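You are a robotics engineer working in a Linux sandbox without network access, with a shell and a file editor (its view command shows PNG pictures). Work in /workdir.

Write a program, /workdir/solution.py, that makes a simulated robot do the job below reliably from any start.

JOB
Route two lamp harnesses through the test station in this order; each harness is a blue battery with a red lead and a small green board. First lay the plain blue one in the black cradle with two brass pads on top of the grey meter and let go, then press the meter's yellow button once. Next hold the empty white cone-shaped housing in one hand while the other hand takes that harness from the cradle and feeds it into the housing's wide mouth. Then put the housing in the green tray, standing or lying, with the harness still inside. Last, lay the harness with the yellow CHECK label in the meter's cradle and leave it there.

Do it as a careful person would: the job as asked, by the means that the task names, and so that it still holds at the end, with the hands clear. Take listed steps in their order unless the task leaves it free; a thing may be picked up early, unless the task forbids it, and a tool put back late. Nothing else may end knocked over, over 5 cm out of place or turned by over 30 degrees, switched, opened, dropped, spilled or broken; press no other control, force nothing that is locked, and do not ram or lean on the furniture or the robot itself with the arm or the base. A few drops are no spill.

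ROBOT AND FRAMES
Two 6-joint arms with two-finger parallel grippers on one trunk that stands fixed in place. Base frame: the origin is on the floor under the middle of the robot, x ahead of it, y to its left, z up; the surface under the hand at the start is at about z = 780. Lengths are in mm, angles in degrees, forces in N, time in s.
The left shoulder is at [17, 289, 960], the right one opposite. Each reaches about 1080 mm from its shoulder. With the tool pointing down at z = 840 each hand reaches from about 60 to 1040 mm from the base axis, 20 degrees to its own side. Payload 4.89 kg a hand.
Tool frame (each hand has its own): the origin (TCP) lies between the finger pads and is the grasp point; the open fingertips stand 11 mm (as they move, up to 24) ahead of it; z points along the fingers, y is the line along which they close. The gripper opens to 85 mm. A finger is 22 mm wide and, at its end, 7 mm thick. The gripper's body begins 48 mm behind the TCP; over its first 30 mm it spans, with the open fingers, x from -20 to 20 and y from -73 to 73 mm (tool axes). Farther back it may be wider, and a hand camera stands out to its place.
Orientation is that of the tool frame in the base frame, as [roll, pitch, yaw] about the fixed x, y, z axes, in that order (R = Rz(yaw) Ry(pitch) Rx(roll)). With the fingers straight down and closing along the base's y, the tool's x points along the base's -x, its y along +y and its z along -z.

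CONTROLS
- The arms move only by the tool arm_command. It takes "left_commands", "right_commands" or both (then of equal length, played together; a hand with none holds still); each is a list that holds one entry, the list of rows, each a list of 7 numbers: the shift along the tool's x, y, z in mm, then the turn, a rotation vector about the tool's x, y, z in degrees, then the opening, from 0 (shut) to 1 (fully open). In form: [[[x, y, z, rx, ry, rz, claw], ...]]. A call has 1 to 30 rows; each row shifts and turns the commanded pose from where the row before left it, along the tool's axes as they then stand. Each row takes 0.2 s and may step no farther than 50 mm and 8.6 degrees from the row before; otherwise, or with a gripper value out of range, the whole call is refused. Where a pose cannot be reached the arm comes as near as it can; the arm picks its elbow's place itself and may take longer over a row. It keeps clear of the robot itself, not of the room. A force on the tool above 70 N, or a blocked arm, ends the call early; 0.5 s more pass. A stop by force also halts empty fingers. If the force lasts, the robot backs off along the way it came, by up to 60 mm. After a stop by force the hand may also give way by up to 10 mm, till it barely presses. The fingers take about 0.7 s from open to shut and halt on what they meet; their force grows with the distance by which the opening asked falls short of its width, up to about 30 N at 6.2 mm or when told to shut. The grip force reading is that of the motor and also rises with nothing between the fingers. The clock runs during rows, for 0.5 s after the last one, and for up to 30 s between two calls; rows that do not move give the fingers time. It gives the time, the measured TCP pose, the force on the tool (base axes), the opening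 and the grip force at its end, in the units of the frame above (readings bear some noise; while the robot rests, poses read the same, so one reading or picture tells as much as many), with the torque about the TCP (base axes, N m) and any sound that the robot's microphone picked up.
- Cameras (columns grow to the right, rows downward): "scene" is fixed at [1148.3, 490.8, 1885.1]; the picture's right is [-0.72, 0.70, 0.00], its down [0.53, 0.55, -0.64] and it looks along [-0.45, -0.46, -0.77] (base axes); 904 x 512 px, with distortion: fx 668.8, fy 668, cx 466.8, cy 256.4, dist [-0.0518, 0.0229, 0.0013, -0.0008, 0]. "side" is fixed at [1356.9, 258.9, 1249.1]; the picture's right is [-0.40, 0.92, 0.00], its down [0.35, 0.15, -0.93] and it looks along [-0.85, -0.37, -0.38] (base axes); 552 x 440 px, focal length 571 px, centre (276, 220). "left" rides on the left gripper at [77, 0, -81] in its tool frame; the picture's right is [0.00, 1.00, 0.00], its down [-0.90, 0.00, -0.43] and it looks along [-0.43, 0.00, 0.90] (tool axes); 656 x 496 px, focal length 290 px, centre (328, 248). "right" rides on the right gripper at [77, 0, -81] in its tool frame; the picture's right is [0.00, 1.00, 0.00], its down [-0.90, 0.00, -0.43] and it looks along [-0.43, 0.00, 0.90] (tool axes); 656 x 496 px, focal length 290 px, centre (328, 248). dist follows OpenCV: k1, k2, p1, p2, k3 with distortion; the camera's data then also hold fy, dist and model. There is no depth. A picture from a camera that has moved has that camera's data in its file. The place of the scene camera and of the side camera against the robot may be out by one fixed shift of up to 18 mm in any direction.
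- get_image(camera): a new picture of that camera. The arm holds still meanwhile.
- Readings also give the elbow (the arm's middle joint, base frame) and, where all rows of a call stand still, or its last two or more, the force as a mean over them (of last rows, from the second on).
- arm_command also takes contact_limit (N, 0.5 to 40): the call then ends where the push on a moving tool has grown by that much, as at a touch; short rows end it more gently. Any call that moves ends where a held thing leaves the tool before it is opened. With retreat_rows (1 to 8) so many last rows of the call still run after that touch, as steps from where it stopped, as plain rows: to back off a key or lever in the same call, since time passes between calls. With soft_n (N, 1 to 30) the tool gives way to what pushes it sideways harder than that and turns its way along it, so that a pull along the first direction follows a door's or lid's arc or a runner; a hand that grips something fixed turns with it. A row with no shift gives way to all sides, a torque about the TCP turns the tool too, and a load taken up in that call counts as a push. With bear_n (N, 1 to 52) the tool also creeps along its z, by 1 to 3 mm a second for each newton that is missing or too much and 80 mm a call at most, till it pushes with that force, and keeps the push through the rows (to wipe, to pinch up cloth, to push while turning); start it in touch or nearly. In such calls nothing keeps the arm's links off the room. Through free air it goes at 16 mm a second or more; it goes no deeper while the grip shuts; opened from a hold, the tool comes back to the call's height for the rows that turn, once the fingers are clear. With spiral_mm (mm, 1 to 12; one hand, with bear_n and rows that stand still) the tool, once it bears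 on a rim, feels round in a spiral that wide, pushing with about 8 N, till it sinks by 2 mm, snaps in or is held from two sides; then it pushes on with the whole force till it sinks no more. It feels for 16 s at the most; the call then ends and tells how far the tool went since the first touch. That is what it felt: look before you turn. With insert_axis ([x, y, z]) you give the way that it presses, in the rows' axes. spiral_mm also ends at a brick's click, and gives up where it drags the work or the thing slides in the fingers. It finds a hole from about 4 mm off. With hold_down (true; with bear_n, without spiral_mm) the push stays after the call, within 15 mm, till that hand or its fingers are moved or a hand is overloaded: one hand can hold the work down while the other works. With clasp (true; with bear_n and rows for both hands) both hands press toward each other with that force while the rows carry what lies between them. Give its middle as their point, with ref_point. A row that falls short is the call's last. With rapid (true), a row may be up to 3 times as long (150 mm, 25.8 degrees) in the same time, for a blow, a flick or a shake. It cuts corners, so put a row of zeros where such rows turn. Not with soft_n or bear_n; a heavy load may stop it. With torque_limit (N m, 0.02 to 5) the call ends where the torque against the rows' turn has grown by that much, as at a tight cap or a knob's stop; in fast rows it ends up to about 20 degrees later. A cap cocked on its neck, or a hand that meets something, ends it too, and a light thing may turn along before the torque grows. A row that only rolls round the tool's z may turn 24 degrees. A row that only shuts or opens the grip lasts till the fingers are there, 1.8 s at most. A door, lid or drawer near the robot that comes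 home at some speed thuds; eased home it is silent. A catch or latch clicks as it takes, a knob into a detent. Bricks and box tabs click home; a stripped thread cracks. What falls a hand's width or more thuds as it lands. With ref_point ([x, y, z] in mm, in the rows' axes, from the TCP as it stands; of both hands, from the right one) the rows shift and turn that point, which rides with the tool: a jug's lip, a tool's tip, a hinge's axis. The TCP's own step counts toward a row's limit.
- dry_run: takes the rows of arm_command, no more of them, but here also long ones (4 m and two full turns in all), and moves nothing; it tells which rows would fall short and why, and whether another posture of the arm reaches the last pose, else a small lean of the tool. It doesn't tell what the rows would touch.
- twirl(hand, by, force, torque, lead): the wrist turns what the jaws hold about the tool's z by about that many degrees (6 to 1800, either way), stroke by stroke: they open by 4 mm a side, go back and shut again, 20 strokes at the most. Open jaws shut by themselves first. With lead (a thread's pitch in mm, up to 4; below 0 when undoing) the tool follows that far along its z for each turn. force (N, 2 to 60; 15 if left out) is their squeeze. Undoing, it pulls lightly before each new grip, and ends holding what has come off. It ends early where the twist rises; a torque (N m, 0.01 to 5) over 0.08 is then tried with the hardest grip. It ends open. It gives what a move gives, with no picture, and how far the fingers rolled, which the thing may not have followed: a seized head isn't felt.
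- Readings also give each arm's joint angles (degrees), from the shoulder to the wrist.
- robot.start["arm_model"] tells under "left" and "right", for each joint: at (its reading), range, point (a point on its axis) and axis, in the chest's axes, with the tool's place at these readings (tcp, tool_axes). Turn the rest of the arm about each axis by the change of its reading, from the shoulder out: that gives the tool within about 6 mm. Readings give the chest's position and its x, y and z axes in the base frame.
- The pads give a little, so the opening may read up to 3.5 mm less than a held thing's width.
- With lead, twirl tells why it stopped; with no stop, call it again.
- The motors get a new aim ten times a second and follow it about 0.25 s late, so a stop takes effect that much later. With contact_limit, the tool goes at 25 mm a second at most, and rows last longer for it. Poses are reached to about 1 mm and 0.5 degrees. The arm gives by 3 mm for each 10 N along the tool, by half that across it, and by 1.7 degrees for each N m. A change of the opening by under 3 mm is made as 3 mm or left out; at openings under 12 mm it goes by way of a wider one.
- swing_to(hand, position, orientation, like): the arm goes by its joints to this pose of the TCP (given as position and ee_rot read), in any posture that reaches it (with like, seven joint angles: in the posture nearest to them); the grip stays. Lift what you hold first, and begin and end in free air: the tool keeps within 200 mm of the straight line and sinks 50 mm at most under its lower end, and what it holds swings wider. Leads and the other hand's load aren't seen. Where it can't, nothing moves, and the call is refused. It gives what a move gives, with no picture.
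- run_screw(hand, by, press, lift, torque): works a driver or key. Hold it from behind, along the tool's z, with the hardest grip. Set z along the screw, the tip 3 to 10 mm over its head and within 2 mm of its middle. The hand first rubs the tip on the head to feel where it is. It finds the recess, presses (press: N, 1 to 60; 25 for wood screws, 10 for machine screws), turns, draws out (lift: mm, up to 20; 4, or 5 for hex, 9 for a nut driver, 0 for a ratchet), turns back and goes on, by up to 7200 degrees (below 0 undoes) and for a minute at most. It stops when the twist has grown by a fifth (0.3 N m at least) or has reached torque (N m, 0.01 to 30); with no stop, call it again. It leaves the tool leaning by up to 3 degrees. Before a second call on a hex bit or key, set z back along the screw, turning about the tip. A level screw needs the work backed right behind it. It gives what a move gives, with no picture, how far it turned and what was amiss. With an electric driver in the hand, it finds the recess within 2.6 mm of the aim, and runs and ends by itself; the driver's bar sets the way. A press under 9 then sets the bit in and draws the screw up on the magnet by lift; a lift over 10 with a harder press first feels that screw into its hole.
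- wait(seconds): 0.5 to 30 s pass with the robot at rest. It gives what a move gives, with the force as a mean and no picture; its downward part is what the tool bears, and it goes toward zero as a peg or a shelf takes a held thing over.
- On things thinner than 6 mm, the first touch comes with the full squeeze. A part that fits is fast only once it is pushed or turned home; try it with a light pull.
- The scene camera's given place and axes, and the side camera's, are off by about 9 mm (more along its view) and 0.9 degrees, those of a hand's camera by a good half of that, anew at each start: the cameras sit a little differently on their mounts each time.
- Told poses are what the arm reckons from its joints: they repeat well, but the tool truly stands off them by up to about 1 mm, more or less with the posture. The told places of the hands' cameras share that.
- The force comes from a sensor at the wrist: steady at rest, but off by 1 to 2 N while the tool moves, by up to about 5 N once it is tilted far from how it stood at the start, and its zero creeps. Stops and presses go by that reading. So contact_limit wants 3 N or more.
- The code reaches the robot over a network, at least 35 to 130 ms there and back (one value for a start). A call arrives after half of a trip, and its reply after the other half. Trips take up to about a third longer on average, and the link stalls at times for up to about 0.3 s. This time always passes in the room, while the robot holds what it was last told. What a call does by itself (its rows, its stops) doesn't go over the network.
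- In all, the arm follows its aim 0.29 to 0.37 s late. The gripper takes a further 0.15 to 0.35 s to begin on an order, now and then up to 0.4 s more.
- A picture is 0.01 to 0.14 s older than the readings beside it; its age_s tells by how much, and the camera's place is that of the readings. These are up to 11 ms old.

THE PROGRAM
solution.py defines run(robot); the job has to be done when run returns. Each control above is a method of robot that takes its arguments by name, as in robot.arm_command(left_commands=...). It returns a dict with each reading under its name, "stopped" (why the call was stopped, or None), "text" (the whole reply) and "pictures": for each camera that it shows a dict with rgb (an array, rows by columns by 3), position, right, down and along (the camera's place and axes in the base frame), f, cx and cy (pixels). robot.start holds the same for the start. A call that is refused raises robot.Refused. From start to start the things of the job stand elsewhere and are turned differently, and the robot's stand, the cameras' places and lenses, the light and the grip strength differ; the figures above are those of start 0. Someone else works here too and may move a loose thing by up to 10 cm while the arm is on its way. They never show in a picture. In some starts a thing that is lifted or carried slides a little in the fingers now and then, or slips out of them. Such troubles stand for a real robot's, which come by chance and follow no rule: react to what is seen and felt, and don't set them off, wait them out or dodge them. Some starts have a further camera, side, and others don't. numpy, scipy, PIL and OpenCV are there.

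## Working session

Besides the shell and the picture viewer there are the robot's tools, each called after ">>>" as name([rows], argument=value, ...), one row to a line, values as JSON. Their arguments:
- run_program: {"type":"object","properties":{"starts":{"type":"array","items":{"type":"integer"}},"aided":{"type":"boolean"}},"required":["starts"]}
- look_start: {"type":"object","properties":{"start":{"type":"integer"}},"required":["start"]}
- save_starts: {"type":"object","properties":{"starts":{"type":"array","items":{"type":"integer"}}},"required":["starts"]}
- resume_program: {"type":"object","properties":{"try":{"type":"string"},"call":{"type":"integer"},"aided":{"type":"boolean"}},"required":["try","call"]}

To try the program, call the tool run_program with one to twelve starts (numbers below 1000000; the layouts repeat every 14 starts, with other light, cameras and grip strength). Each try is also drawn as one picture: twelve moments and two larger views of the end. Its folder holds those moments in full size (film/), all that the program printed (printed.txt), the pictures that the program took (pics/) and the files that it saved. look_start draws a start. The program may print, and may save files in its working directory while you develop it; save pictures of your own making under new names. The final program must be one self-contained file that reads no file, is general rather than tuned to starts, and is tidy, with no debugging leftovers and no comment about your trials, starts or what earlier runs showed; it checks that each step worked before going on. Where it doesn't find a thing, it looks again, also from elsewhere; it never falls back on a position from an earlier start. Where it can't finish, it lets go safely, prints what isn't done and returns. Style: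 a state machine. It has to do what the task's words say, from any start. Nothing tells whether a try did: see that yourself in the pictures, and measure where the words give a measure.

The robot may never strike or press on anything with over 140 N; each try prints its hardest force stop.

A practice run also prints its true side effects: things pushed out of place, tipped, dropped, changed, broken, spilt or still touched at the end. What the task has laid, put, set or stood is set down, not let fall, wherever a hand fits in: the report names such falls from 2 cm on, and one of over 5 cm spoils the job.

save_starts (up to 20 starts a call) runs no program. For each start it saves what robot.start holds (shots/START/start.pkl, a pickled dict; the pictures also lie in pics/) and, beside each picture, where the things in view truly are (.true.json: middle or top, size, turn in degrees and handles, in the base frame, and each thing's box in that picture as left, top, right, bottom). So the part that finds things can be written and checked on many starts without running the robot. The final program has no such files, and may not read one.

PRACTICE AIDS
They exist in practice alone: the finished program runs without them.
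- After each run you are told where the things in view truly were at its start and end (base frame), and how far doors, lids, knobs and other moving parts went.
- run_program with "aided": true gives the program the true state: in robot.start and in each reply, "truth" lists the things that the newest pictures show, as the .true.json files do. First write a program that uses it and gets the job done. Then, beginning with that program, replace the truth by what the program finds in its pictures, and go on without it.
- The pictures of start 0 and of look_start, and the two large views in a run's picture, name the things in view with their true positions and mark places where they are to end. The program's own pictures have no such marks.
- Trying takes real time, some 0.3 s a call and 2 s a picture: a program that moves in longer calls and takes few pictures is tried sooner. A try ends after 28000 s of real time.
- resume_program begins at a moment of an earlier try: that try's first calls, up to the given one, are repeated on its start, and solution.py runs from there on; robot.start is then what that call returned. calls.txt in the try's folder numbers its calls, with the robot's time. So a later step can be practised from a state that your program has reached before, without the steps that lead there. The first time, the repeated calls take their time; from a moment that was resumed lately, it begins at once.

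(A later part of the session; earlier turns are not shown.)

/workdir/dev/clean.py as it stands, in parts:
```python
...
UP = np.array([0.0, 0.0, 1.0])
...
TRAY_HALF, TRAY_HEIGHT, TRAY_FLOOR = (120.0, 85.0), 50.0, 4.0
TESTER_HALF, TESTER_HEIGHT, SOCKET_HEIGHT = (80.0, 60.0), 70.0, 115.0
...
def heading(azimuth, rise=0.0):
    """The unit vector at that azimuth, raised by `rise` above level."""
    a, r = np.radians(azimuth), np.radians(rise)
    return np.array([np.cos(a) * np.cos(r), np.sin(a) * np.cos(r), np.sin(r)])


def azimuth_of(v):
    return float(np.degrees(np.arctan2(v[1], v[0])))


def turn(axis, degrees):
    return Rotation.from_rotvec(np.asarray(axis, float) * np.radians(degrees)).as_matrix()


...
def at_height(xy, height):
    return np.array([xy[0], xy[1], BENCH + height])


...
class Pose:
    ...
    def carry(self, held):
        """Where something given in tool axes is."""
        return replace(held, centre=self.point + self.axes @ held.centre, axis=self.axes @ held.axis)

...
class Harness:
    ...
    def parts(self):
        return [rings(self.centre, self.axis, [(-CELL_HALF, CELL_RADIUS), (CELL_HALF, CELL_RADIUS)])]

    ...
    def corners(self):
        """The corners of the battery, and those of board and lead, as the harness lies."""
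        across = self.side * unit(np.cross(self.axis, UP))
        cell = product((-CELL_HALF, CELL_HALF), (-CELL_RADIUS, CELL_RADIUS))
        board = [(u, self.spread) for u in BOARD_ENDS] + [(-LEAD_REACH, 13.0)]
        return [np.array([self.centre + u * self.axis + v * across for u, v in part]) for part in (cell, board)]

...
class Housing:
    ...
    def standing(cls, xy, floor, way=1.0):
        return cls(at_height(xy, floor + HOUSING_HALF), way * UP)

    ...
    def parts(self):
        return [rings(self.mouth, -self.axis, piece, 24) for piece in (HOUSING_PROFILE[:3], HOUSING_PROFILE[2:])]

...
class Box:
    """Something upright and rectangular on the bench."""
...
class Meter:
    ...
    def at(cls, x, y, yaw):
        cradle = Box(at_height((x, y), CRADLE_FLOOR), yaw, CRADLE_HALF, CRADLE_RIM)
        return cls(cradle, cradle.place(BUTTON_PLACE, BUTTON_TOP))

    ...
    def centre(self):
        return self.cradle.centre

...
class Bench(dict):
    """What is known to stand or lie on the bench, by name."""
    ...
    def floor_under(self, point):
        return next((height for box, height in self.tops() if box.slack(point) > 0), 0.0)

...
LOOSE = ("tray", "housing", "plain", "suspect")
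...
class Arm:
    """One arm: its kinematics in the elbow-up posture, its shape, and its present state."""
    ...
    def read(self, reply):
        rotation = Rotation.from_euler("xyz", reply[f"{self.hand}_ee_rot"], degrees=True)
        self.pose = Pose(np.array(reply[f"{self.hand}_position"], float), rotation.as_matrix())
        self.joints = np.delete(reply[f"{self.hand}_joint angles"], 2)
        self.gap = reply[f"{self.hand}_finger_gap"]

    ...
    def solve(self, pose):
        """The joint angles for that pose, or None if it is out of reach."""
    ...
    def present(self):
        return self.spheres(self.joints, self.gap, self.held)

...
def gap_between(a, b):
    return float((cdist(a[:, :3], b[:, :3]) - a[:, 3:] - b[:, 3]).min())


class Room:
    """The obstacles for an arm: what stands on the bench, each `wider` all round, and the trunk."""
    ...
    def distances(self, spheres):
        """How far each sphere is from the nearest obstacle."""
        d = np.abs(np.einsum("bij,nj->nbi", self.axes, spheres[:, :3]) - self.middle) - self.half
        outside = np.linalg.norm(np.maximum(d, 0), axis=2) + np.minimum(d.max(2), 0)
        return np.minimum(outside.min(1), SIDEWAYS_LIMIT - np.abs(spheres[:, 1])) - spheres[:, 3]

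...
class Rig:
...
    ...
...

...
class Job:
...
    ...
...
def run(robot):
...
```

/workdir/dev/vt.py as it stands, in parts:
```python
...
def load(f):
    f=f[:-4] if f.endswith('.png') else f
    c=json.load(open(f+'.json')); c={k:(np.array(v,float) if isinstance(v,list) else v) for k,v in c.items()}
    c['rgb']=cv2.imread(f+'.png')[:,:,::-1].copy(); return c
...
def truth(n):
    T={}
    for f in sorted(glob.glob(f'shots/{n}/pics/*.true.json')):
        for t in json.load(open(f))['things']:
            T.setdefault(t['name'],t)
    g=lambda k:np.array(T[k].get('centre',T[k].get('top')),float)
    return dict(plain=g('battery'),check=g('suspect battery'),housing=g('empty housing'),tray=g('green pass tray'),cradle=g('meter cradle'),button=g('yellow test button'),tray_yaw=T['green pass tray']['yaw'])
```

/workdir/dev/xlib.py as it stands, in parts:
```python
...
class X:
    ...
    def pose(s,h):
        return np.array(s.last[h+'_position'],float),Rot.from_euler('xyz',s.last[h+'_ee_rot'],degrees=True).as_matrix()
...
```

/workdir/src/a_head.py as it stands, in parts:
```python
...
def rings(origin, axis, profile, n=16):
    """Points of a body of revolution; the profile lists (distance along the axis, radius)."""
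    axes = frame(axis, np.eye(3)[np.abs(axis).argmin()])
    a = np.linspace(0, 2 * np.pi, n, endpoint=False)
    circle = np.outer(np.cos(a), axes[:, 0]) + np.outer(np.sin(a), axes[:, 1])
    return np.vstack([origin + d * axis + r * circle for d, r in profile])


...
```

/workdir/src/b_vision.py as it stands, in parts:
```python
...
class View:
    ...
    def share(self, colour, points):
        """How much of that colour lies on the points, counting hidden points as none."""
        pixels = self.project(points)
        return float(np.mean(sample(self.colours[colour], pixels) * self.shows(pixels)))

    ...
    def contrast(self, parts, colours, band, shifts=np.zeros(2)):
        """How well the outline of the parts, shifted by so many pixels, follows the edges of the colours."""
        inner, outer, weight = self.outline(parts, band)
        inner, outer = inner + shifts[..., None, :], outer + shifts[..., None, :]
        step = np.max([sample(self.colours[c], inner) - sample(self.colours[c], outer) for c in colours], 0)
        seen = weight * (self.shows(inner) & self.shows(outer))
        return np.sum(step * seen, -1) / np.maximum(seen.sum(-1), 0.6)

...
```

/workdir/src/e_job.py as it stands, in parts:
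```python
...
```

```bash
        return float(np.minimum(self.distances(spheres), spheres[:, 2] - spheres[:, 3] - BENCH).min())

    def merit(self, arm, pose, gap):
        """How good a working pose is, by room and reach; -inf if it cannot be taken."""
        q, above = arm.solve(pose), arm.solve(pose.raised(HOVER))
        if q is None or above is None or abs(q[5] - above[5]) > 90 or any(pose.strides_to(p) < 0.4 for p in arm.failed):
            return -np.inf
        spheres = arm.spheres(q, gap)
        finger, distances = spheres[:, 3] == 0, self.distances(spheres)
        body = min(distances[~finger].min(), self.clearance(spheres[~finger]))
        if body < 4 or distances[finger].min() < 0.5 or spheres[finger, 2].min() < BENCH:
            return -np.inf
        return 0.3 * min(body, 25) + min(distances[finger].min(), 5) - strain(q)
E
cat > src/d_plan.py <<'E'


# ---------------------------------------------------------------- planning

HOVER = 70.0                    # how high above its work a hand arrives and looks
WIDE, NARROW = 32.0, 27.0       # openings around a battery: with room, and in the cradle
BESIDE_BOARD, OVER_BOARD = 12.0, -18.0  # where along the battery the fingers' lowest corner goes
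FEED_DEPTH, FEED_BACK = 48.0, 100.0
# Places in the middle of the bench, in easy reach of both hands.
MIDDLE = [np.array(xy, float) for xy in product(range(500, 781, 40), range(-120, 241, 40))]


@dataclass(frozen=True)
class Move:
    """A working pose for an arm, with the thing (in tool axes) that it takes or sets down there."""
    merit: float
    arm: Arm
    pose: Pose
    held: object = None
    gap: float = OPEN


def best(moves):
    return max((move for move in moves if move and move.merit > -np.inf), key=lambda move: move.merit, default=None)


def harness_grip(harness, tilt, station, way=1):
    """The harness in tool axes when a tool that leans by `tilt` takes it from where it lies.

    The tool points toward the battery's free end (way 1) or its lead end (way -1).
    """
    sine, cosine = np.sin(np.radians(tilt)), np.cos(np.radians(tilt))
    along, up = way * np.array([cosine, 0, sine]), np.array([sine, 0, -cosine])
    corner = np.array([-FINGER_HALF, 0, fingertip(2 * CELL_RADIUS)])
    height = 1.0 + (BOARD_TOP if station < BOARD_ENDS[1] else 0.0)
    return replace(harness, centre=corner - station * along + (CELL_RADIUS - height) * up, axis=along)


def feeding_grips(harness):
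    """Grips that leave the battery's free end standing out of the fingers, with their merit."""
    return [(harness_grip(harness, tilt, OVER_BOARD), -abs(tilt - 45) / 2) for tilt in (45, 40, 50, 55)]


def moving_grips(harness, tilts=(0, 15, 30, 45), ways=(1, -1)):
    """Grips for carrying a harness; beside the board the fingers reach lower and hold better."""
    return [(harness_grip(harness, tilt, station, way), 3.0 * (station == BESIDE_BOARD))
            for tilt, station, way in product(tilts, (BESIDE_BOARD, OVER_BOARD), ways)]


def rim_grips():
    """Grips on the housing's rim from outside that leave its mouth free, with their merit."""
    axes = {tilt: np.array([np.sin(np.radians(tilt)), 0, -np.cos(np.radians(tilt))]) for tilt in (55, 45)}
    return [(Housing(np.array([0, 0, -3.0]) - (HOUSING_HALF - 2) * axis, axis), tilt / 3) for tilt, axis in axes.items()]


def lying_pose(held, harness):
    return Pose.bringing(held, harness, np.sign(held.axis[0] + held.axis[2]) * np.cross(harness.axis, UP))


def plan_take(arm, bench, thing, grips, without=()):
    """The best way for the arm to take the thing with one of the grips."""
    room, moves = Room(bench, [thing.name, *without]), []
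    for held, merit in grips:
        if thing.name == "housing":
            level = frame(thing.axis, np.cross(thing.axis, UP) if abs(thing.axis[2]) < 0.9 else heading(0))[:, 0]
            ways = [(Pose.bringing(held, thing, turn(thing.axis, a) @ level), OPEN) for a in range(0, 360, 10)]
            # The wrist should be rolled the way it is for feeding, so that the housing can stay upright.
            moves += [Move(merit + room.merit(arm, pose, gap) - roll_cost(arm, pose), arm, pose, held, gap)
                      for pose, gap in ways]
        else:
            pose = lying_pose(held, thing)
            moves += [Move(merit + room.merit(arm, pose, gap) + gap / 10, arm, pose, held, gap) for gap in (WIDE, NARROW)]
    return best(moves)


def roll_cost(arm, pose):
    q, feeding = arm.solve(pose), arm.solve(Pose(at_height((640, 0), 110), leaning(-80 * arm.side, 55)))
    return 0.0 if q is None else 0.02 * np.abs(q - feeding).max()


def plan_lay(arm, bench, held, again):
    """The best way to lay the held harness across both pads; `again` if the hand has to take it back."""
    cradle, room, moves = bench["meter"].cradle, Room(bench, [held.name]), []
    for yaw in (cradle.yaw + middle + off for middle in (90, -90) for off in range(-45, 46, 5)):
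        for shift in range(-12, 13, 3):
            laid = replace(held, centre=cradle.place((shift, 0), CRADLE_FLOOR + CELL_RADIUS), axis=heading(yaw))
            pose = lying_pose(held, laid)
            cell, board = (cradle.slack(corners) for corners in laid.corners())
            merit = room.merit(arm, pose, NARROW) if cell > 2 else -np.inf
            if again and merit > -np.inf:
                merit = min(merit, max(room.merit(arm, lying_pose(grip, laid), NARROW) + worth
                                       for grip, worth in feeding_grips(laid)[::2]))
            moves.append(Move(merit + min(cell, 6) + 0.7 * min(board, 5), arm, pose, held, NARROW))
    return best(moves)


def laying_grips(arm, bench, harness):
    """The grips with which the arm can lay the harness in the cradle, with their merit."""
    plain = harness.name == "plain"
    lays = [(plan_lay(arm, bench, held, plain), merit)
            for held, merit in moving_grips(harness, (45, 55), (1,) if plain else (1, -1))]
    return [(lay.held, merit + lay.merit) for lay, merit in lays if lay]


def plan_press(arm, bench):
    """The shut fingers' lowest corner just above the button."""
    room, corner = Room(bench), np.array([-FINGER_HALF, 0, fingertip(0)])
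    moves = []
    for yaw, tilt in product(range(-90, 91, 10), (35, 45)):
        axes = leaning(yaw, tilt)
        pose = Pose(bench["meter"].button + 5 * UP - axes @ corner, axes)
        moves.append(Move(room.merit(arm, pose, 0) - tilt / 10 - detour(arm, pose), arm, pose, gap=0))
    return best(moves)


def detour(arm, pose):
    """A cost for how far the joints have to turn to get there."""
    q = arm.solve(pose)
    return np.inf if q is None else 0.03 * np.abs(q - arm.joints).max()


def setting_moves(arm, room, xy, floor, yaws):
    """The ways to stand the held housing, or lay the held harness, at that place."""
    held = arm.held
    if held.name == "housing":
        poses = [Pose.bringing(held, Housing.standing(xy, floor), heading(yaw)) for yaw in range(0, 360, 15)]
    else:
        poses = [lying_pose(held, replace(held, centre=at_height(xy, floor + CELL_RADIUS), axis=heading(yaw)))
                 for yaw in yaws]
    gap = OPEN if held.name == "housing" else WIDE
    return [Move(room.merit(arm, pose, gap) - detour(arm, pose), arm, pose, held, gap) for pose in poses]


def plan_stow(arm, bench):
    room = Room(bench)
    return best(replace(move, merit=move.merit - np.hypot(*spot) / 10)
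                for spot in ((0, 0), (-50, 0), (50, 0))
                for move in setting_moves(arm, room, bench["tray"].place(spot, 0), TRAY_FLOOR, ()))


def free_places(bench, near, space):
    """The places in the middle of the bench with that much space around them, nearest first."""
    room = Room(bench)
    return [xy for xy in sorted(MIDDLE, key=lambda xy: np.linalg.norm(xy - near[:2]))
            if bench.floor_under(at_height(xy, 0)) == 0 and room.distances(np.array([[*xy, BENCH, 0]]))[0] > space]


def plan_set_down(arm, bench, suits):
    """A way to set what is held on a free place so that it then `suits`."""
    room = Room(bench)
    for xy in free_places(bench, arm.pose.point, 75):
        moves = [move for move in setting_moves(arm, room, xy, 0, range(-60, 61, 20)) if move.merit > -np.inf]
        for move in sorted(moves, key=lambda move: -move.merit)[:4]:
            if suits(move.pose.carry(arm.held)):
                return move
    return None


def feeding_pose(held, housing, across, depth):
    """The battery's free end that deep in the mouth, off its middle to leave room for the board."""
    centre = housing.mouth - (depth - CELL_HALF) * housing.axis - 6 * held.side * across
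    return Pose.bringing(held, replace(held, centre=centre, axis=-housing.axis), across)


def plan_feed(holder, feeder, bench):
    """The holder's pose for feeding, and the line along which the feeder's fingers close then."""
    room, options = Room(bench), []
    for xy, yaw in product(free_places(bench, np.array([640.0, 0.0]), 55)[:12], (80, 65, 95)):
        housing, across = Housing.standing(xy, 35), heading(-yaw * holder.side - 90)
        holding = Pose.bringing(holder.held, housing, across)
        for swing in (0, -20, 20):
            closing = turn(UP, swing) @ across
            feeding = feeding_pose(feeder.held, housing, closing, FEED_DEPTH)
            arriving = feeding_pose(feeder.held, housing, closing, -12).shifted(-FEED_BACK * np.cross(closing, UP))
            merit = room.merit(holder, holding, 60) + min(room.merit(feeder, pose, 18) for pose in (feeding, arriving))
            options.append((merit - abs(swing) / 5 - np.linalg.norm(xy - [640, 0]) / 50, holding, closing))
    merit, holding, closing = max(options, key=lambda option: option[0], default=(-np.inf, None, None))
    return (holding, closing) if merit > -np.inf else None


def plan_look(arm, bench, point, distance):
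    """A pose from which the hand's camera looks down on that point, above the fingers in its picture."""
    room, moves = Room(bench, wider=25), []
    for yaw, tilt in product(range(-180, 180, 15), (15, 30, 45)):
        axes = leaning(yaw, tilt)
        pose = Pose(point - axes @ (np.array([77, 0, -81]) + distance * unit([-0.25, 0, 0.97])), axes)
        moves.append(Move(room.merit(arm, pose, OPEN) - tilt / 10 - detour(arm, pose), arm, pose))
    return best(moves)


def sweep(arm, path):
    """The spheres of the arm at each pose of the path; None if the arm cannot follow it."""
    joints = [arm.solve(pose) for pose in path]
    if any(q is None for q in joints) or np.abs(np.diff([arm.joints, *joints], axis=0)).max(initial=0) > 30:
        return None
    return [arm.spheres(q, arm.gap, arm.held) for q in joints]


def plan_route(arm, bench, goal, avoid=None, upright=False):
    """A path over everything on the bench and clear of the spheres to avoid, and the spheres it sweeps."""
    room, start = Room(bench, wider=25), arm.pose
    for lift in (0, 30, 60, 100, 150, 220):
        level = min(start.point[2], goal.point[2]) + lift
        first, last = (pose.raised(max(level - pose.point[2], 0)) for pose in (start, goal))
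        rise, fall = start.line_to(first), last.line_to(goal)
        for way in [Pose.line_to] if upright else [Pose.line_to, arm.swing]:
            crossing = way(first, last)
            spheres = crossing is not None and sweep(arm, rise + crossing + fall)
            if (spheres and all(room.clearance(s) > 18 for s in spheres[len(rise):len(rise) + len(crossing)])
                    and (avoid is None or all(gap_between(s, avoid) > 12 for s in spheres))):
                return rise + crossing + fall, np.vstack(spheres)
    return None


def plan_parking(arm, bench, swept, avoid, upright):
    """A path that takes the arm well clear of the swept spheres; a load stays over the bench."""
    room, moves, swept = Room(bench, wider=25), [], swept[swept[:, 3] > 0]
    for x, y, z, yaw in product((420, 540, 660), (120, 230, 340, 450), (120, 200, 320), (0, -35, 35, -70, 70)):
        pose = Pose(at_height((x, y * arm.side), z), turn(UP, yaw) @ arm.pose.axes)
        if x + y < 1000 and not (arm.held and pose.point[1] < -240):
            moves.append(Move(-detour(arm, pose) - (z / 100 if arm.held else -z / 200), arm, pose))
    for move in sorted(moves, key=lambda move: -move.merit):
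        if move.merit > -np.inf:
            q = arm.solve(move.pose)
            spheres = arm.spheres(q, arm.gap, arm.held)
            if strain(q) < 2 and room.clearance(spheres) > 25 and gap_between(spheres, swept) > 70:
                route = plan_route(arm, bench, move.pose, avoid, upright)
                if route:
                    return route[0]
    return None
E
cat > src/e_job.py <<'E'


# ---------------------------------------------------------------- the robot

class Setback(Exception):
    """A step did not work; the state machine takes stock and goes on from there."""


def need(value, lack):
    if not value:
        raise Setback(lack)
    return value


class Rig:
    """The robot's arms and cameras, and what they know of the bench."""

    def __init__(self, robot):
        self.robot, self.bench = robot, Bench()
        self.arms = [Arm(robot.start, hand) for hand in ("left", "right")]
        self.cameras = {}
        self.lost = {}          # where things left the fingers, by name
        self.filled = False     # whether the housing has the harness in it, and so must stay upright

    def other(self, arm):
        return self.arms[arm is self.arms[0]]

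    def upright(self, arm):
        return self.filled and isinstance(arm.held, Housing)

    def send(self, arm, path, **options):
        """Run the path up to its first stop; return the reply.  Notices what leaves either hand."""
        for first in range(0, len(path), 30):
            poses = [arm.pose, *path[first:first + 30]]
            rows = [[*map(float, np.concatenate(a.step_to(b))), arm.claw] for a, b in zip(poses, poses[1:])]
            reply = self.robot.arm_command(**{f"{arm.hand}_commands": [rows]}, **options)
            for each in self.arms:
                each.read(reply)
            for each in self.arms:
                if each.held and not each.held.gaps[0] < each.gap < each.held.gaps[1]:
                    name, self.lost[each.held.name], each.held = each.held.name, each.pose.point, None
                    raise Setback(f"the {name} slipped from the {each.hand} hand")
            if reply["stopped"]:
                break
        return reply

    def follow(self, arm, path):
        """Run the path through free air and see that the hand arrives."""
        if not path:
            return
        goal = path[-1]
        for _ in range(3):
            stopped = self.send(arm, path)["stopped"]
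            need(not stopped, f"the {arm.hand} arm stopped: {stopped}")
            path = arm.pose.line_to(goal)
            if not 1 < arm.pose.strides_to(goal, 1.0, 0.7) < 20:
                break
        if arm.pose.strides_to(goal, 4.0, 3.0) > 1:
            arm.failed.append(goal.raised(-HOVER))
            raise Setback(f"the {arm.hand} arm fell short")

    def move(self, arm, goal, stride=20.0):
        self.follow(arm, arm.pose.line_to(goal, stride))

    def feel(self, arm, goal, limit, stride=1.5):
        """Move slowly toward the goal; tell whether a touch ended that."""
        path = arm.pose.line_to(goal, stride)
        return bool(path and self.send(arm, path, contact_limit=limit)["stopped"])

    def touch_down(self, arm, goal, limit, leeway):
        """Lower the hand onto something at the goal; tell whether it got within `leeway` of it."""
        self.move(arm, goal.raised(max(arm.pose.point[2] - goal.point[2], 12)))
        if not self.feel(arm, goal.raised(12), 6.0, 5.0) or arm.pose.point[2] < goal.point[2] + 15:
            for force in (limit, limit + 3):
                self.feel(arm, goal.raised(-8), force)
                if arm.pose.point[2] < goal.point[2] + leeway:
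                    self.send(arm, [arm.pose.raised(0.8)])
                    return True
        return False

    def grip(self, arm, gap):
        arm.claw = gap / OPEN
        self.send(arm, [arm.pose] * 4)

    def rise(self, arm, height=HOVER):
        """Lift the hand straight up, as far toward that height as the arm reaches."""
        for share in (1.0, 0.6, 0.3):
            if arm.solve(arm.pose.raised(height * share)) is not None:
                return self.move(arm, arm.pose.raised(height * share))
        return self.move(arm, arm.pose.raised(height))

    def travel(self, arm, goal, shoo=True):
        """Take the hand to a pose above its work; with `shoo` the other arm makes way for it."""
        if arm.pose.strides_to(goal, 1.0, 0.7) < 1:
            return
        other = self.other(arm)
        route = plan_route(arm, self.bench, goal, None if shoo else other.present(), self.upright(arm))
        if not route:
            arm.failed.append(goal.raised(-HOVER))
        path, swept = need(route, f"no way for the {arm.hand} arm")
        swept = np.vstack([swept, swept[-len(arm.present()):] - [0, 0, HOVER, 0]])
        if shoo and gap_between(swept, other.present()) < 45:
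            parking = plan_parking(other, self.bench, swept, arm.present(), self.upright(other))
            self.follow(other, need(parking, f"no way for the {other.hand} arm to make room"))
        self.follow(arm, path)

    def look(self, camera):
        picture = self.robot.get_image(camera=camera)["pictures"][camera]
        if camera not in self.cameras:
            self.cameras[camera] = Camera(picture)
        return View(picture, self.cameras[camera], np.vstack([arm.present() for arm in self.arms]))

    def calibrate(self, arm):
        """Measure how the hand's camera sits, against its open fingers."""
        for _ in range(3):
            picture = self.look(arm.hand).picture
            if self.cameras[arm.hand].calibrate(picture, arm.pose):
                return
            self.move(arm, arm.pose.shifted(np.array([-30.0, 0.0, 15.0])))

    def observe(self, view, names, anywhere=False):
        """Look for these things, near where they were if that is known; return the names of those seen."""
        seen = []
        for name in names:
            near = None if anywhere or name not in self.bench else self.bench[name].centre
            thing = FINDERS[name](view, self.bench, near)
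            if thing:
                self.bench[name] = thing
                self.lost.pop(name, None)
                seen.append(name)
        return seen

    def glance(self, arm):
        """Bring the places of the loose things up to date from the hand's camera."""
        return self.observe(self.look(arm.hand), [name for name in LOOSE if name in self.bench])

    def look_at(self, arms, point, distance):
        """The view of that point from the first of the arms that can take one, or None."""
        for arm in arms:
            move = plan_look(arm, self.bench, point, distance)
            if move and not arm.held:
                self.grip(arm, OPEN)
                self.travel(arm, move.pose)
                return self.look(arm.hand)
        return None

    def search(self, name):
        """Look for a thing where it was last, from the scene camera, and all over the bench."""
        last = self.bench.pop(name).centre if name in self.bench else self.lost.get(name)
        places = [(640, 0), (480, -170), (480, 200), (800, -170), (800, 200), (950, 0)]
        for place in [*([] if last is None else [last]), None, *places]:
            if place is None:
                view = self.look("scene")
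            else:
                arms = sorted(self.arms, key=lambda arm: np.linalg.norm(arm.pose.point[:2] - place[:2]))
                view = self.look_at(arms, at_height(place, 0), 330)
            if view and self.observe(view, [name]):
                return
        raise Setback(f"the {name} is nowhere to be seen")

    def check_hold(self, arm):
        """See how the load sits in the fingers now; return the view."""
        view = self.look(arm.hand)
        arm.held = find_held(view, arm.pose, arm.held)
        return view

    def take(self, name, plan):
        """Take a thing with the move that plan(thing) gives; tell whether there was one."""
        for _ in range(5):
            if name not in self.bench:
                self.search(name)
            move = plan(self.bench[name])
            if not move:
                return False
            arm = move.arm
            self.grip(arm, OPEN)
            self.travel(arm, move.pose.raised(HOVER))
            if name not in self.glance(arm):
                self.search(name)
                continue
            thing = self.bench[name]
            pose = Pose.bringing(move.held, thing, move.pose.axes[:, 1])
            if (pose.strides_to(move.pose, 20, 12) < 1
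                    and Room(self.bench, [name]).merit(arm, pose, move.gap) > -np.inf):
                self.close_on(arm, thing, move, pose)
                return True
        raise Setback(f"the {name} is not where the hand goes")

    def close_on(self, arm, thing, move, pose):
        if isinstance(thing, Housing):
            self.move(arm, pose.raised(HOVER))
            arrived = not self.feel(arm, pose, 4.0, 3.0)
        else:
            self.grip(arm, move.gap)
            spare = CELL_RADIUS - 2.5 - (pose.point + pose.axes @ [-FINGER_HALF, 0, fingertip(18)])[2]
            arrived = self.touch_down(arm, pose, 3.0, spare + thing.centre[2] - CELL_RADIUS)
        if not arrived:
            arm.failed.append(move.pose)
            raise Setback(f"something is in the way of the fingers at the {thing.name}")
        self.grip(arm, 0)
        need(thing.gaps[0] < arm.gap < thing.gaps[1], f"the fingers missed the {thing.name}")
        off = arm.pose.axes.T @ (pose.point - arm.pose.point) * [1, 0, 1]
        arm.held = replace(thing, centre=move.held.centre + off, axis=move.held.axis)
        del self.bench[thing.name]
        self.rise(arm)

    def put(self, arm, plan, support=None):
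        """Set the load down with the move that plan() gives, looking again at it and its support."""
        lack = f"no way to set the {arm.held.name} down"
        move = need(plan(), lack)
        for _ in range(4):
            self.travel(arm, move.pose.raised(HOVER))
            view = self.check_hold(arm)
            seen = self.observe(view, [name for name in LOOSE if name in self.bench])
            if support and support not in seen and not self.observe(self.look("scene"), [support]):
                self.search(support)
            move = need(plan(), lack)
            if arm.pose.strides_to(move.pose.raised(HOVER), 25, 16) < 1:
                break
        else:
            raise Setback(lack)
        need(self.touch_down(arm, move.pose, 3.0, 7.0), f"something is under the {arm.held.name}")
        thing, arm.held = arm.pose.carry(arm.held), None
        self.bench[thing.name] = thing
        self.grip(arm, move.gap)
        self.rise(arm)
        self.grip(arm, OPEN)
        view = self.look(arm.hand)
        if not self.observe(view, [thing.name]):
            self.search(thing.name)
        return view


# ---------------------------------------------------------------- the state machine

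class State(Enum):
    SURVEY = auto()
    PICK_PLAIN = auto()
    LAY_PLAIN = auto()
    PRESS = auto()
    TAKE_HOUSING = auto()
    PICK_TESTED = auto()
    FEED = auto()
    STOW = auto()
    PICK_SUSPECT = auto()
    LAY_SUSPECT = auto()
    FINISH = auto()
    RECOVER = auto()
    GIVE_UP = auto()
    DONE = auto()


class Job:
    """Each state is the method of its name: it does one step, checks it, and returns the next state."""

    MOST_SETBACKS, MOST_STEPS = 14, 90

    def __init__(self, robot):
        self.rig = Rig(robot)
        self.bench = self.rig.bench
        self.feeder = self.holder = None
        self.tested = self.stowed = False

    def run(self):
        state, setbacks = State.SURVEY, 0
        for _ in range(self.MOST_STEPS):
            try:
                state = getattr(self, state.name.lower())()
            except (Setback, self.rig.robot.Refused) as setback:
                print(f"{state.name}: {setback}")
                setbacks += 1
                state = State.RECOVER if setbacks <= self.MOST_SETBACKS else State.GIVE_UP
            if state is State.DONE:
                return
        self.give_up()

    def in_cradle(self, name):
        return name in self.bench and self.bench["meter"].cradle.slack(self.bench[name].corners()[0]) > -2.5

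    def due(self):
        """The state that does the first step still undone."""
        if not self.feeder:
            return State.SURVEY
        if not self.tested:
            if self.feeder.held:
                return State.LAY_PLAIN
            return State.PRESS if self.in_cradle("plain") else State.PICK_PLAIN
        if not self.stowed:
            if not self.holder.held:
                return State.TAKE_HOUSING
            if self.rig.filled:
                return State.STOW
            return State.FEED if self.feeder.held else State.PICK_TESTED
        if any(arm.held for arm in self.rig.arms):
            return State.LAY_SUSPECT
        return State.FINISH if self.in_cradle("suspect") else State.PICK_SUSPECT

    def survey(self):
        rig = self.rig
        rig.observe(rig.look("scene"), FINDERS)
        for arm in rig.arms:
            rig.grip(arm, OPEN)
            rig.calibrate(arm)
            rig.observe(rig.look(arm.hand), FINDERS)
        for name in ("meter", *LOOSE):
            if name not in self.bench:
                rig.search(name)
        for distance in (230, 280, 330):
            view = rig.look_at(rig.arms[::-1], self.bench["meter"].body.place((0, 0), METER_HEIGHT), distance)
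            if view and "meter" in rig.observe(view, ["meter", "tester", "housing"]):
                break
        else:
            raise Setback("the meter cannot be seen from near")
        self.feeder = max(rig.arms, key=self.merit_as_feeder)
        self.holder = rig.other(self.feeder)
        return self.due()

    def merit_as_feeder(self, arm):
        grips = laying_grips(arm, self.bench, self.bench["plain"])
        merit = max((merit for _, merit in grips), default=-np.inf)
        direct = (plan_take(arm, self.bench, self.bench["plain"], grips, ["housing"]),
                  plan_take(self.rig.other(arm), self.bench, self.bench["housing"], rim_grips()))
        return merit - 20 * direct.count(None)

    def pick_plain(self):
        grips = laying_grips(self.feeder, self.bench, self.bench["plain"])
        if not self.rig.take("plain", partial(plan_take, self.feeder, self.bench, grips=grips)):
            if "housing" in self.bench and plan_take(self.feeder, self.bench, self.bench["plain"], grips, ["housing"]):
                return State.TAKE_HOUSING
            self.bring("plain", self.feeder, grips)
        return self.due()

    def lay_plain(self):
        self.lay(self.feeder)
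        return self.due()

    def press(self):
        rig, arm = self.rig, self.feeder
        move = need(plan_press(arm, self.bench), "no way to the button")
        rig.grip(arm, OPEN)
        rig.travel(arm, move.pose.raised(HOVER))
        before = self.bench["meter"].button
        rig.observe(rig.look(arm.hand), ["meter", "plain"])
        need(self.in_cradle("plain"), "the plain harness has left the cradle")
        above = move.pose.shifted(self.bench["meter"].button - before)
        rig.grip(arm, 0)
        rig.move(arm, above.raised(HOVER))
        need(not rig.feel(arm, above, 6.0, 5.0), "something is over the button")
        reply = rig.send(arm, arm.pose.line_to(above.raised(-12), 1.2), contact_limit=8.0)
        self.tested = "click" in reply["text"]
        rig.move(arm, above.raised(HOVER))
        need(self.tested, "the button did not click")
        return self.due()

    def take_housing(self):
        if not self.rig.take("housing", partial(plan_take, self.holder, self.bench, grips=rim_grips())):
            self.bring("housing", self.holder, rim_grips())
        elif self.rig.filled:
            self.check_filled()
        return self.due()

    def pick_tested(self):
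        if "plain" not in self.bench:
            self.rig.search("plain")
        grips = feeding_grips(self.bench["plain"])
        if not self.rig.take("plain", partial(plan_take, self.feeder, self.bench, grips=grips)):
            self.bring("plain", self.feeder, grips)
        return self.due()

    def feed(self):
        rig, holder, feeder = self.rig, self.holder, self.feeder
        for arm in (holder, feeder):
            rig.check_hold(arm)
        holding, closing = need(plan_feed(holder, feeder, self.bench), "no place for feeding")
        back = -FEED_BACK * np.cross(closing, UP)
        rig.travel(holder, holding)
        rig.travel(feeder, feeding_pose(feeder.held, holding.carry(holder.held), closing, -12).shifted(back), shoo=False)
        for arm in (holder, feeder):
            rig.check_hold(arm)
        housing = holder.pose.carry(holder.held)
        above, inside = (feeding_pose(feeder.held, housing, closing, depth) for depth in (-12, FEED_DEPTH))
        rig.move(feeder, above.shifted(back))
        rig.move(feeder, above)
        rig.feel(feeder, inside, 3.0, 2.0)
        if np.linalg.norm(feeder.pose.point - inside.point) > FEED_DEPTH - 20:
            rig.move(feeder, above)
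            rig.move(feeder, above.shifted(back))
            raise Setback("the harness does not go into the housing")
        feeder.held, rig.filled = None, True
        rig.grip(feeder, 25)
        rig.move(feeder, feeder.pose.shifted(-60 * feeder.pose.axes[:, 2]), 8.0)
        rig.move(feeder, feeder.pose.shifted(back))
        self.check_filled()
        return self.due()

    def stow(self):
        rig = self.rig
        view = rig.put(self.holder, partial(plan_stow, self.holder, self.bench), "tray")
        housing = self.bench["housing"]
        need(self.bench["tray"].slack(housing.centre) > 15, "the housing is not in the tray")
        if not shows_harness_in(view, housing):
            rig.filled = False
            raise Setback("the harness is not in the housing")
        self.stowed = True
        return self.due()

    def pick_suspect(self):
        if "suspect" not in self.bench:
            self.rig.search("suspect")
        grips = {arm: laying_grips(arm, self.bench, self.bench["suspect"]) for arm in self.rig.arms}
        if not self.rig.take("suspect", lambda thing: best(plan_take(arm, self.bench, thing, grips[arm]) for arm in grips)):
            self.bring("suspect", self.feeder, grips[self.feeder])
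        return self.due()

    def lay_suspect(self):
        self.lay(next(arm for arm in self.rig.arms if arm.held))
        return self.due()

    def finish(self):
        for arm in self.rig.arms:
            if arm.pose.point[2] < BENCH + 180:
                self.rig.rise(arm, BENCH + 200 - arm.pose.point[2])
        print("The job is done.")
        return State.DONE

    def recover(self):
        """Get the hands up and free, and find what has been dropped."""
        rig = self.rig
        for arm in rig.arms:
            if not arm.held and arm.claw == 0:
                rig.grip(arm, min(arm.gap + 12, OPEN))
            if arm.pose.point[2] < BENCH + 130 and Room(self.bench, wider=25).clearance(arm.present()) < 30:
                rig.rise(arm)
        for name in list(rig.lost):
            rig.search(name)
        return self.due()

    def give_up(self):
        for arm in self.rig.arms:
            for plan in (partial(plan_set_down, arm, self.bench, bool), None):
                try:
                    if arm.held and plan:
                        self.rig.put(arm, plan)
                    elif arm.held:
                        self.rig.feel(arm, arm.pose.raised(BENCH - arm.pose.point[2]), 5.0, 3.0)
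                        arm.held = None
                        self.rig.grip(arm, min(arm.gap + 12, OPEN))
                        self.rig.rise(arm)
                except (Setback, self.rig.robot.Refused) as setback:
                    print(f"GIVE_UP: {setback}")
        steps = {"testing the plain harness": self.tested,
                 "feeding it into the housing": self.rig.filled,
                 "putting the housing in the tray": self.stowed,
                 "laying the CHECK harness in the cradle": self.stowed and self.in_cradle("suspect")}
        print("Not done:", ", ".join(step for step, done in steps.items() if not done) or "clearing the hands")
        return State.DONE

    def lay(self, arm):
        name = arm.held.name
        self.rig.put(arm, lambda: plan_lay(arm, self.bench, arm.held, name == "plain"))
        need(self.in_cradle(name), f"the {name} harness does not lie in the cradle")

    def bring(self, name, taker, grips):
        """Move a thing, with any free hand and grip, to where the taker can take it with its grips."""
        rig = self.rig

        def plan(thing):
            any_grips = rim_grips() if name == "housing" else moving_grips(thing)
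            return best(plan_take(arm, self.bench, thing, any_grips) for arm in rig.arms if not arm.held)

        need(rig.take(name, plan), f"the {name} is out of reach")
        arm = next(arm for arm in rig.arms if arm.held and arm.held.name == name)
        rig.put(arm, partial(plan_set_down, arm, self.bench, partial(plan_take, taker, self.bench, grips=grips)))

    def check_filled(self):
        view = self.rig.check_hold(self.holder)
        self.rig.filled = shows_harness_in(view, self.holder.pose.carry(self.holder.held))
        if not self.rig.filled:
            self.rig.lost["plain"] = self.holder.pose.point
            raise Setback("the harness is not in the housing")


def run(robot):
    Job(robot).run()
E
cat > build.sh <<'E'
#!/bin/bash
cd /workdir; cat src/a_head.py src/b_vision.py src/c_arms.py src/d_plan.py src/e_job.py > dev/clean.py
cp dev/clean.py solution.py
for f in "$@"; do cat dev/$f.py >> solution.py; done
python -m py_compile solution.py && wc -l solution.py
E
chmod +x build.sh; ./build.sh; python -m pyflakes solution.py 2>&1 | head
```

```text
1445 solution.py
python3.13: No module named pyflakes
```

```bash
cd /workdir; cat > dev/mock.py <<'E'
import sys,time,pickle; sys.path.insert(0,'dev')
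import vt
exec(open('dev/clean.py').read())
class Mock:
    class Refused(Exception): pass
    def __init__(s,n,rng=None):
        s.start=pickle.load(open(f'shots/{n%14}/start.pkl','rb')); T=vt.truth(n%14); s.r=dict(s.start); s.t=0; s.rng=rng; s.calls=0
        s.T={'meter':Meter.at(*T['cradle'][:2],0),'tester':Box(at_height(T['cradle']+[-5,270,0],0),90,TESTER_HALF,70),'tray':Box(at_height(T['tray'],0),T['tray_yaw'],TRAY_HALF,50),
         'housing':Housing.standing(T['housing'],0),'plain':Harness(at_height(T['plain'],9),heading(0),'plain'),'suspect':Harness(at_height(T['check'],9),heading(0),'suspect',1,38)}
        s.arms={h:Arm(s.start,h) for h in('left','right')}; s.held={}; s.minsep=1e9
    def disturb(s,name):
        for _ in range(200):
            t=s.T[name]; d=heading(s.rng.uniform(0,360))*s.rng.uniform(40,100); y=s.rng.uniform(-YAW,YAW)
            t=replace(t,centre=t.centre+d,**({'yaw':t.yaw+y} if name=='tray' else {'axis':turn(UP,y)@t.axis}))
            b=Bench(s.T); P=np.vstack(t.parts()+(t.corners() if isinstance(t,Harness) else []))
            if Room(b,[name]).distances(np.c_[P,np.zeros(len(P))]).min()>15 and P[:,1].min()>s.T['meter'].centre[1]-330-30*(name=='tray') and (name=='tray' or b.floor_under(t.centre)==0): s.T[name]=t; return
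    def arm_command(s,**kw):
        s.calls+=1
        for h,a in s.arms.items():
            if h+'_commands' not in kw: continue
            rows=kw[h+'_commands'][0]; assert 1<=len(rows)<=30
            for r in rows:
                assert np.linalg.norm(r[:3])<50 and np.linalg.norm(r[3:6])<8.6,r
                a.pose=Pose(a.pose.point+a.pose.axes@r[:3],a.pose.axes@turn(r[3:6],1)); s.t+=.2
                q=a.solve(a.pose)
                if q is None: print('  UNREACH',h,a.pose.point)
                else: a.joints=q
                s.minsep=min(s.minsep,gap_between(*[x.present() for x in s.arms.values()]))
            s.t+=.5; gap=r[6]*85
            if gap>20 and h in s.held:
                t=a.pose.carry(s.held.pop(h))
                if not(abs(t.axis[2])>.7 and t.name=='plain'): s.T[t.name]=t
            if gap==0 and h not in s.held:
                for k in('housing','plain','suspect'):
                    if k in s.T and np.linalg.norm(s.T[k].centre-a.pose.point)<45 and a.gap>20:
                        t=s.T.pop(k); s.held[h]=replace(t,centre=a.pose.axes.T@(t.centre-a.pose.point),axis=a.pose.axes.T@t.axis); break
            a.gap=gap if h not in s.held else 60 if s.held[h].name=='housing' else 18
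            s.r.update({h+'_position':a.pose.point,h+'_ee_rot':Rotation.from_matrix(a.pose.axes).as_euler('xyz',degrees=True),h+'_joint angles':np.insert(a.joints,2,0),h+'_finger_gap':a.gap,'text':'click','stopped':None})
        return s.r
Rig.look=lambda s,c:1
Rig.calibrate=lambda s,a:None
Rig.check_hold=lambda s,a:1
shows_harness_in=lambda v,h:True
def obs(s,view,names,anywhere=False):
    out=[n for n in names if n in s.robot.T]
    for n in out: s.bench[n]=s.robot.T[n]
    return out
Rig.observe=obs
LOG=[]
def td(s,arm,goal,limit,leeway):
    s.move(arm,goal); z=goal.axes[:,2]; LOG.append(f"{arm.hand[0]}{azimuth_of(z):.0f}/{np.degrees(np.arccos(-z[2])):.0f}"); return True
Rig.touch_down=td
_t=Rig.travel
def tr(s,arm,goal,shoo=True):
    _t(s,arm,goal,shoo); m=s.robot
    if m.rng is not None and m.victim in m.T and np.linalg.norm((m.T[m.victim].centre-goal.point)[:2])<60: m.disturb(m.victim); m.victim=None
Rig.travel=tr
_c=Rig.close_on
def co(s,arm,thing,move,pose):
    if thing.name=='housing': LOG.append(f"H{arm.hand[0]}{azimuth_of(pose.axes[:,2]):.0f}")
    else: LOG.append(f"[{-(move.held.centre-[-11,0,23.7])@move.held.axis:.0f}]")
    _c(s,arm,thing,move,pose)
Rig.close_on=co
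YAW=float(sys.argv[3]) if len(sys.argv)>3 else 30
for n in range(int(sys.argv[1]),int(sys.argv[2])):
    t0=time.time(); m=Mock(n,np.random.default_rng(n) if n>=14 else None); LOG.clear()
    m.victim=LOOSE[(n//14)%4]; vic=m.victim
    import io,contextlib; o=io.StringIO()
    with contextlib.redirect_stdout(o): j=Job(m); j.run()
    L=o.getvalue().splitlines()
    if n<14 or len(L)>1 or len(LOG)>11: print(n,vic if n>=14 else '',' '.join(LOG),f'sim {m.t:.0f}s calls {m.calls} sep {m.minsep:.0f} cpu {time.time()-t0:.0f}s',L[:3] if len(L)>1 else '',L[-1] if 'done.' not in L[-1] else '')
E
(python dev/mock.py 0 7 > v/o1.txt 2>&1 & python dev/mock.py 7 14 > v/o2.txt 2>&1; wait); cat v/o1.txt v/o2.txt
```

```text
0  [12] r0/45 r80/45 Hl-80 [-18] r80/45 l-90/55 [12] r0/45 r75/45 sim 134s calls 64 sep 5 cpu 5s  
1  Hl-80 [12] r0/45 r50/45 [-18] r50/45 l-105/55 [12] r0/45 r45/45 sim 136s calls 65 sep 5 cpu 4s  
2  [12] r0/45 r50/45 Hl-60 [-18] r50/45 l-105/55 [12] r0/45 r45/45 sim 141s calls 67 sep 5 cpu 4s  
3  Hl-80 [12] r0/45 r80/45 [-18] r80/45 l-120/55 [12] r0/45 r75/45 sim 138s calls 65 sep 5 cpu 7s  
4  [12] r0/45 r50/45 Hl-70 [-18] r50/45 l-90/55 [12] r0/45 r45/45 sim 144s calls 67 sep 5 cpu 5s  
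5  [12] l0/45 l-90/45 Hr80 [-18] l-90/45 r135/55 [12] r0/45 r75/45 sim 136s calls 65 sep 5 cpu 7s  
6  [12] r0/45 r60/45 Hl60 [-18] r60/45 l-75/55 [12] r0/45 r70/45 sim 152s calls 70 sep 5 cpu 6s  
7  [12] r0/45 r90/45 Hl-80 [-18] r90/45 l-105/55 [12] r0/45 r75/45 sim 134s calls 65 sep 5 cpu 6s  
8  [-18] l0/45 l-60/45 Hr40 [-18] l-60/45 r105/55 [12] r0/45 r45/45 sim 143s calls 67 sep 5 cpu 4s  
9  [12] r0/45 r60/45 Hl-80 [-18] r60/45 l-90/55 [12] r0/45 r70/45 sim 134s calls 65 sep 5 cpu 6s  
10  [12] r0/45 r90/45 Hl-90 [-18] r90/45 l-120/55 [12] r0/45 r75/45 sim 136s calls 67 sep 5 cpu 7s  
11  [12] r0/45 r75/45 Hl-60 [-18] r75/45 l-90/55 [12] r0/45 r75/45 sim 135s calls 63 sep 5 cpu 6s  
12  [12] r0/45 r50/45 Hl-70 [-18] r50/45 l-90/55 [12] r0/45 r45/45 sim 137s calls 66 sep 5 cpu 5s  
13  [12] r0/45 r50/45 Hl-80 [-18] r50/45 l-120/55 [12] r0/45 r45/45 sim 134s calls 65 sep 5 cpu 5s  
```

```bash
cd /workdir; cat > dev/hook.py <<'E'


np.set_printoptions(precision=1, suppress=True, linewidth=200)
_N = [0]
def _wrap(cls, name, after):
    f = getattr(cls, name)
    def g(*a, **k):
        r = f(*a, **k); after(r, *a, **k); return r
    setattr(cls, name, g)
_LOG = open('log.txt', 'w')
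def _p(*a): print(*a, file=_LOG, flush=True)
def _d(t):
    if isinstance(t, Meter): return f'{t.centre[:2]} {t.cradle.yaw:.1f} b{t.button[:2]}'
    if isinstance(t, Box): return f'{t.centre[:2]} {t.yaw:.0f}'
    return f'{t.centre} az{azimuth_of(t.axis):.0f} el{np.degrees(np.arcsin(t.axis[2])):.0f}' + (f' s{t.side:.0f} w{t.spread:.0f}' if isinstance(t, Harness) else '')
_look = Rig.look
def _lk(s, c):
    _N[0] += 1; _p(' look', _N[0], c); return _look(s, c)
Rig.look = _lk
_Q = []
_wrap(__import__('sys').modules[__name__] if __name__ in __import__('sys').modules else type('x', (), {'ranked': 0}), 'ranked', lambda r, f, l: None) if 0 else None
_rk = ranked
def ranked(f, l):
    _Q.append(max([q for _, q in f], default=0)); return _rk(f, l)
_ob = Rig.observe
def _obs(s, v, names, **k):
    _Q.clear(); names = list(names); r = _ob(s, v, names, **k)
    _p('   ', '; '.join(f'{n} {q:.2f} ' + (_d(s.bench[n]) if n in r else '--') for n, q in zip(names, _Q))); return r
Rig.observe = _obs
_fh = find_held
def find_held(v, tool, held):
    r = _fh(v, tool, held); _p('    held', held.name, held.centre, '->', r.centre, f'turn {np.degrees(np.cross(held.axis, r.axis)[1]):.1f} q {v.contrast(tool.carry(r).parts(), r.colours, 2.0):.2f}'); return r
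_sh = shows_harness_in
def shows_harness_in(v, h):
    _p('    blue in', round(v.share("blue", rings(h.mouth, -h.axis, product((0, 15, 30), (4, 10, 16, 22)))), 3)); return _sh(v, h)
def _sent(r, s, arm, path, **o):
    if o or r['stopped']: _p('  feel', arm.hand, o, 'at', arm.pose.point, 'goal', path[-1].point, 'F', np.array(r[arm.hand + '_force']), str(r['stopped'])[:60], [l for l in r['text'].splitlines() if 'heard' in l], r['time_s'])
_wrap(Rig, 'send', _sent)
_wrap(Rig, 'grip', lambda r, s, arm, gap: _p('  grip', arm.hand, gap, arm.gap) if gap < 80 else None)
_wrap(Rig, 'travel', lambda r, s, arm, goal, **k: _p('  at', arm.hand, arm.pose.point, f'az{azimuth_of(goal.axes[:, 2]):.0f} q', np.round(arm.joints)))
_wrap(Camera, 'calibrate', lambda r, s, *a: _p('  cal', r, s.error))
for _s in State:
    if _s is not State.DONE:
        def _mk(n, f):
            def g(s):
                _p(n)
                try: return f(s)
                except Exception as e: _p('!!', repr(e)); raise
            return g
        setattr(Job, _s.name.lower(), _mk(_s.name, getattr(Job, _s.name.lower())))
E
sed -i '/^_wrap(__import__/d' dev/hook.py; ./build.sh hook
```

```text
1494 solution.py
```

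>>> run_program(starts=[2])

```text
start 2: the program ran to its end; ended at 683 s after 466 calls; force stops 0; side effects: none; picture: runs/009_start2/film.png
truly, at the start (base frame, mm): battery middle [738.0, 100.0, 789.0], turned -90.0 degrees; meter cradle top [1005.0, -20.0, 836.0], turned -90.0 degrees; yellow test button middle [932.0, -65.0, 835.0], slid to -0.0 (shut 0.0, open 4.0); empty housing middle [811.0, -79.0, 816.0], turned -180.0 degrees; green pass tray top [518.0, -40.0, 784.0], turned 41.0 degrees; suspect battery middle [738.0, 220.0, 789.0], turned -90.0 degrees; driver board middle [718.0, 191.0, 782.0], turned to -0.0 degrees (shut 0.0, open 170.0); green pass tray middle [518.0, -40.0, 805.0], turned 41.0 degrees; driver board middle [720.0, 77.0, 782.0], turned to -0.0 degrees (shut 0.0, open 170.0)
truly, at the end (base frame, mm): battery middle [504.0, 246.0, 817.0], turned 162.0 degrees; meter cradle top [1005.0, -20.0, 836.0], turned -90.0 degrees; yellow test button middle [932.0, -65.0, 835.0], slid to -0.0 (shut 0.0, open 4.0); empty housing middle [497.0, 240.0, 816.0], turned 134.0 degrees; green pass tray top [518.0, -40.0, 784.0], turned 41.0 degrees; suspect battery middle [738.0, 220.0, 789.0], turned -90.0 degrees; battery lead middle [497.0, 263.0, 862.0], turned to -19.6 degrees (shut 0.0, open 110.0); battery lead middle [504.0, 259.0, 860.0], turned to -8.8 degrees (shut 0.0, open 110.0); driver board middle [493.0, 260.0, 836.0], turned to -23.1 degrees (shut 0.0, open 170.0); tester mains switch middle [923.0, 210.0, 812.0], turned to -24.0 degrees (shut -24.0, open 24.0); driver board middle [718.0, 191.0, 782.0], turned to -0.0 degrees (shut 0.0, open 170.0); green pass tray middle [518.0, -40.0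, 805.0], turned 41.0 degrees
truly, parts that move: yellow test button slides from 0 (shut) to 4 (open) mm: -0 at the start, -0 to 4 on the way, -0 at the end; driver board turns from 0 (shut) to 170 (open) degrees: -0 at the start, -0 to -0 on the way, -0 at the end; driver board turns from 0 (shut) to 170 (open) degrees: -0 at the start, -0 to -0 on the way, -0 at the end; tester mains switch turns from -24 (shut) to 24 (open) degrees: -24 at the start, -24 to -24 on the way, -24 at the end; battery lead turns from 0 (shut) to 110 (open) degrees: -0 at the start, -0 to 0.2 on the way, 0.2 at the end; battery lead turns from 0 (shut) to 110 (open) degrees: 0.2 at the start, 0.2 to 0.2 on the way, 0.2 at the end; battery lead turns from 0 (shut) to 110 (open) degrees: -0 at the start, -0 to -0 on the way, -0 at the end; battery lead turns from 0 (shut) to 110 (open) degrees: -0 at the start, -0 to -0 on the way, -0 at the end
FEED: the harness does not go into the housing
FEED: the harness does not go into the housing
FEED: the harness is not in the housing
RECOVER: the plain is nowhere to be seen
RECOVER: the plain is nowhere to be seen
RECOVER: the plain is nowhere to be seen
RECOVER: the plain is nowhere to be seen
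RECOVER: the plain is nowhere to be seen
RECOVER: the plain is nowhere to be seen
RECOVER: the plain is nowhere to be seen
RECOVER: the plain is nowhere to be seen
RECOVER: the plain is nowhere to be seen
RECOVER: the plain is nowhere to be seen
RECOVER: the plain is nowhere to be seen
RECOVER: the plain is nowhere to be seen
Not done: feeding it into the housing, putting the housing in the tray, laying the CHECK harness in the cradle
```

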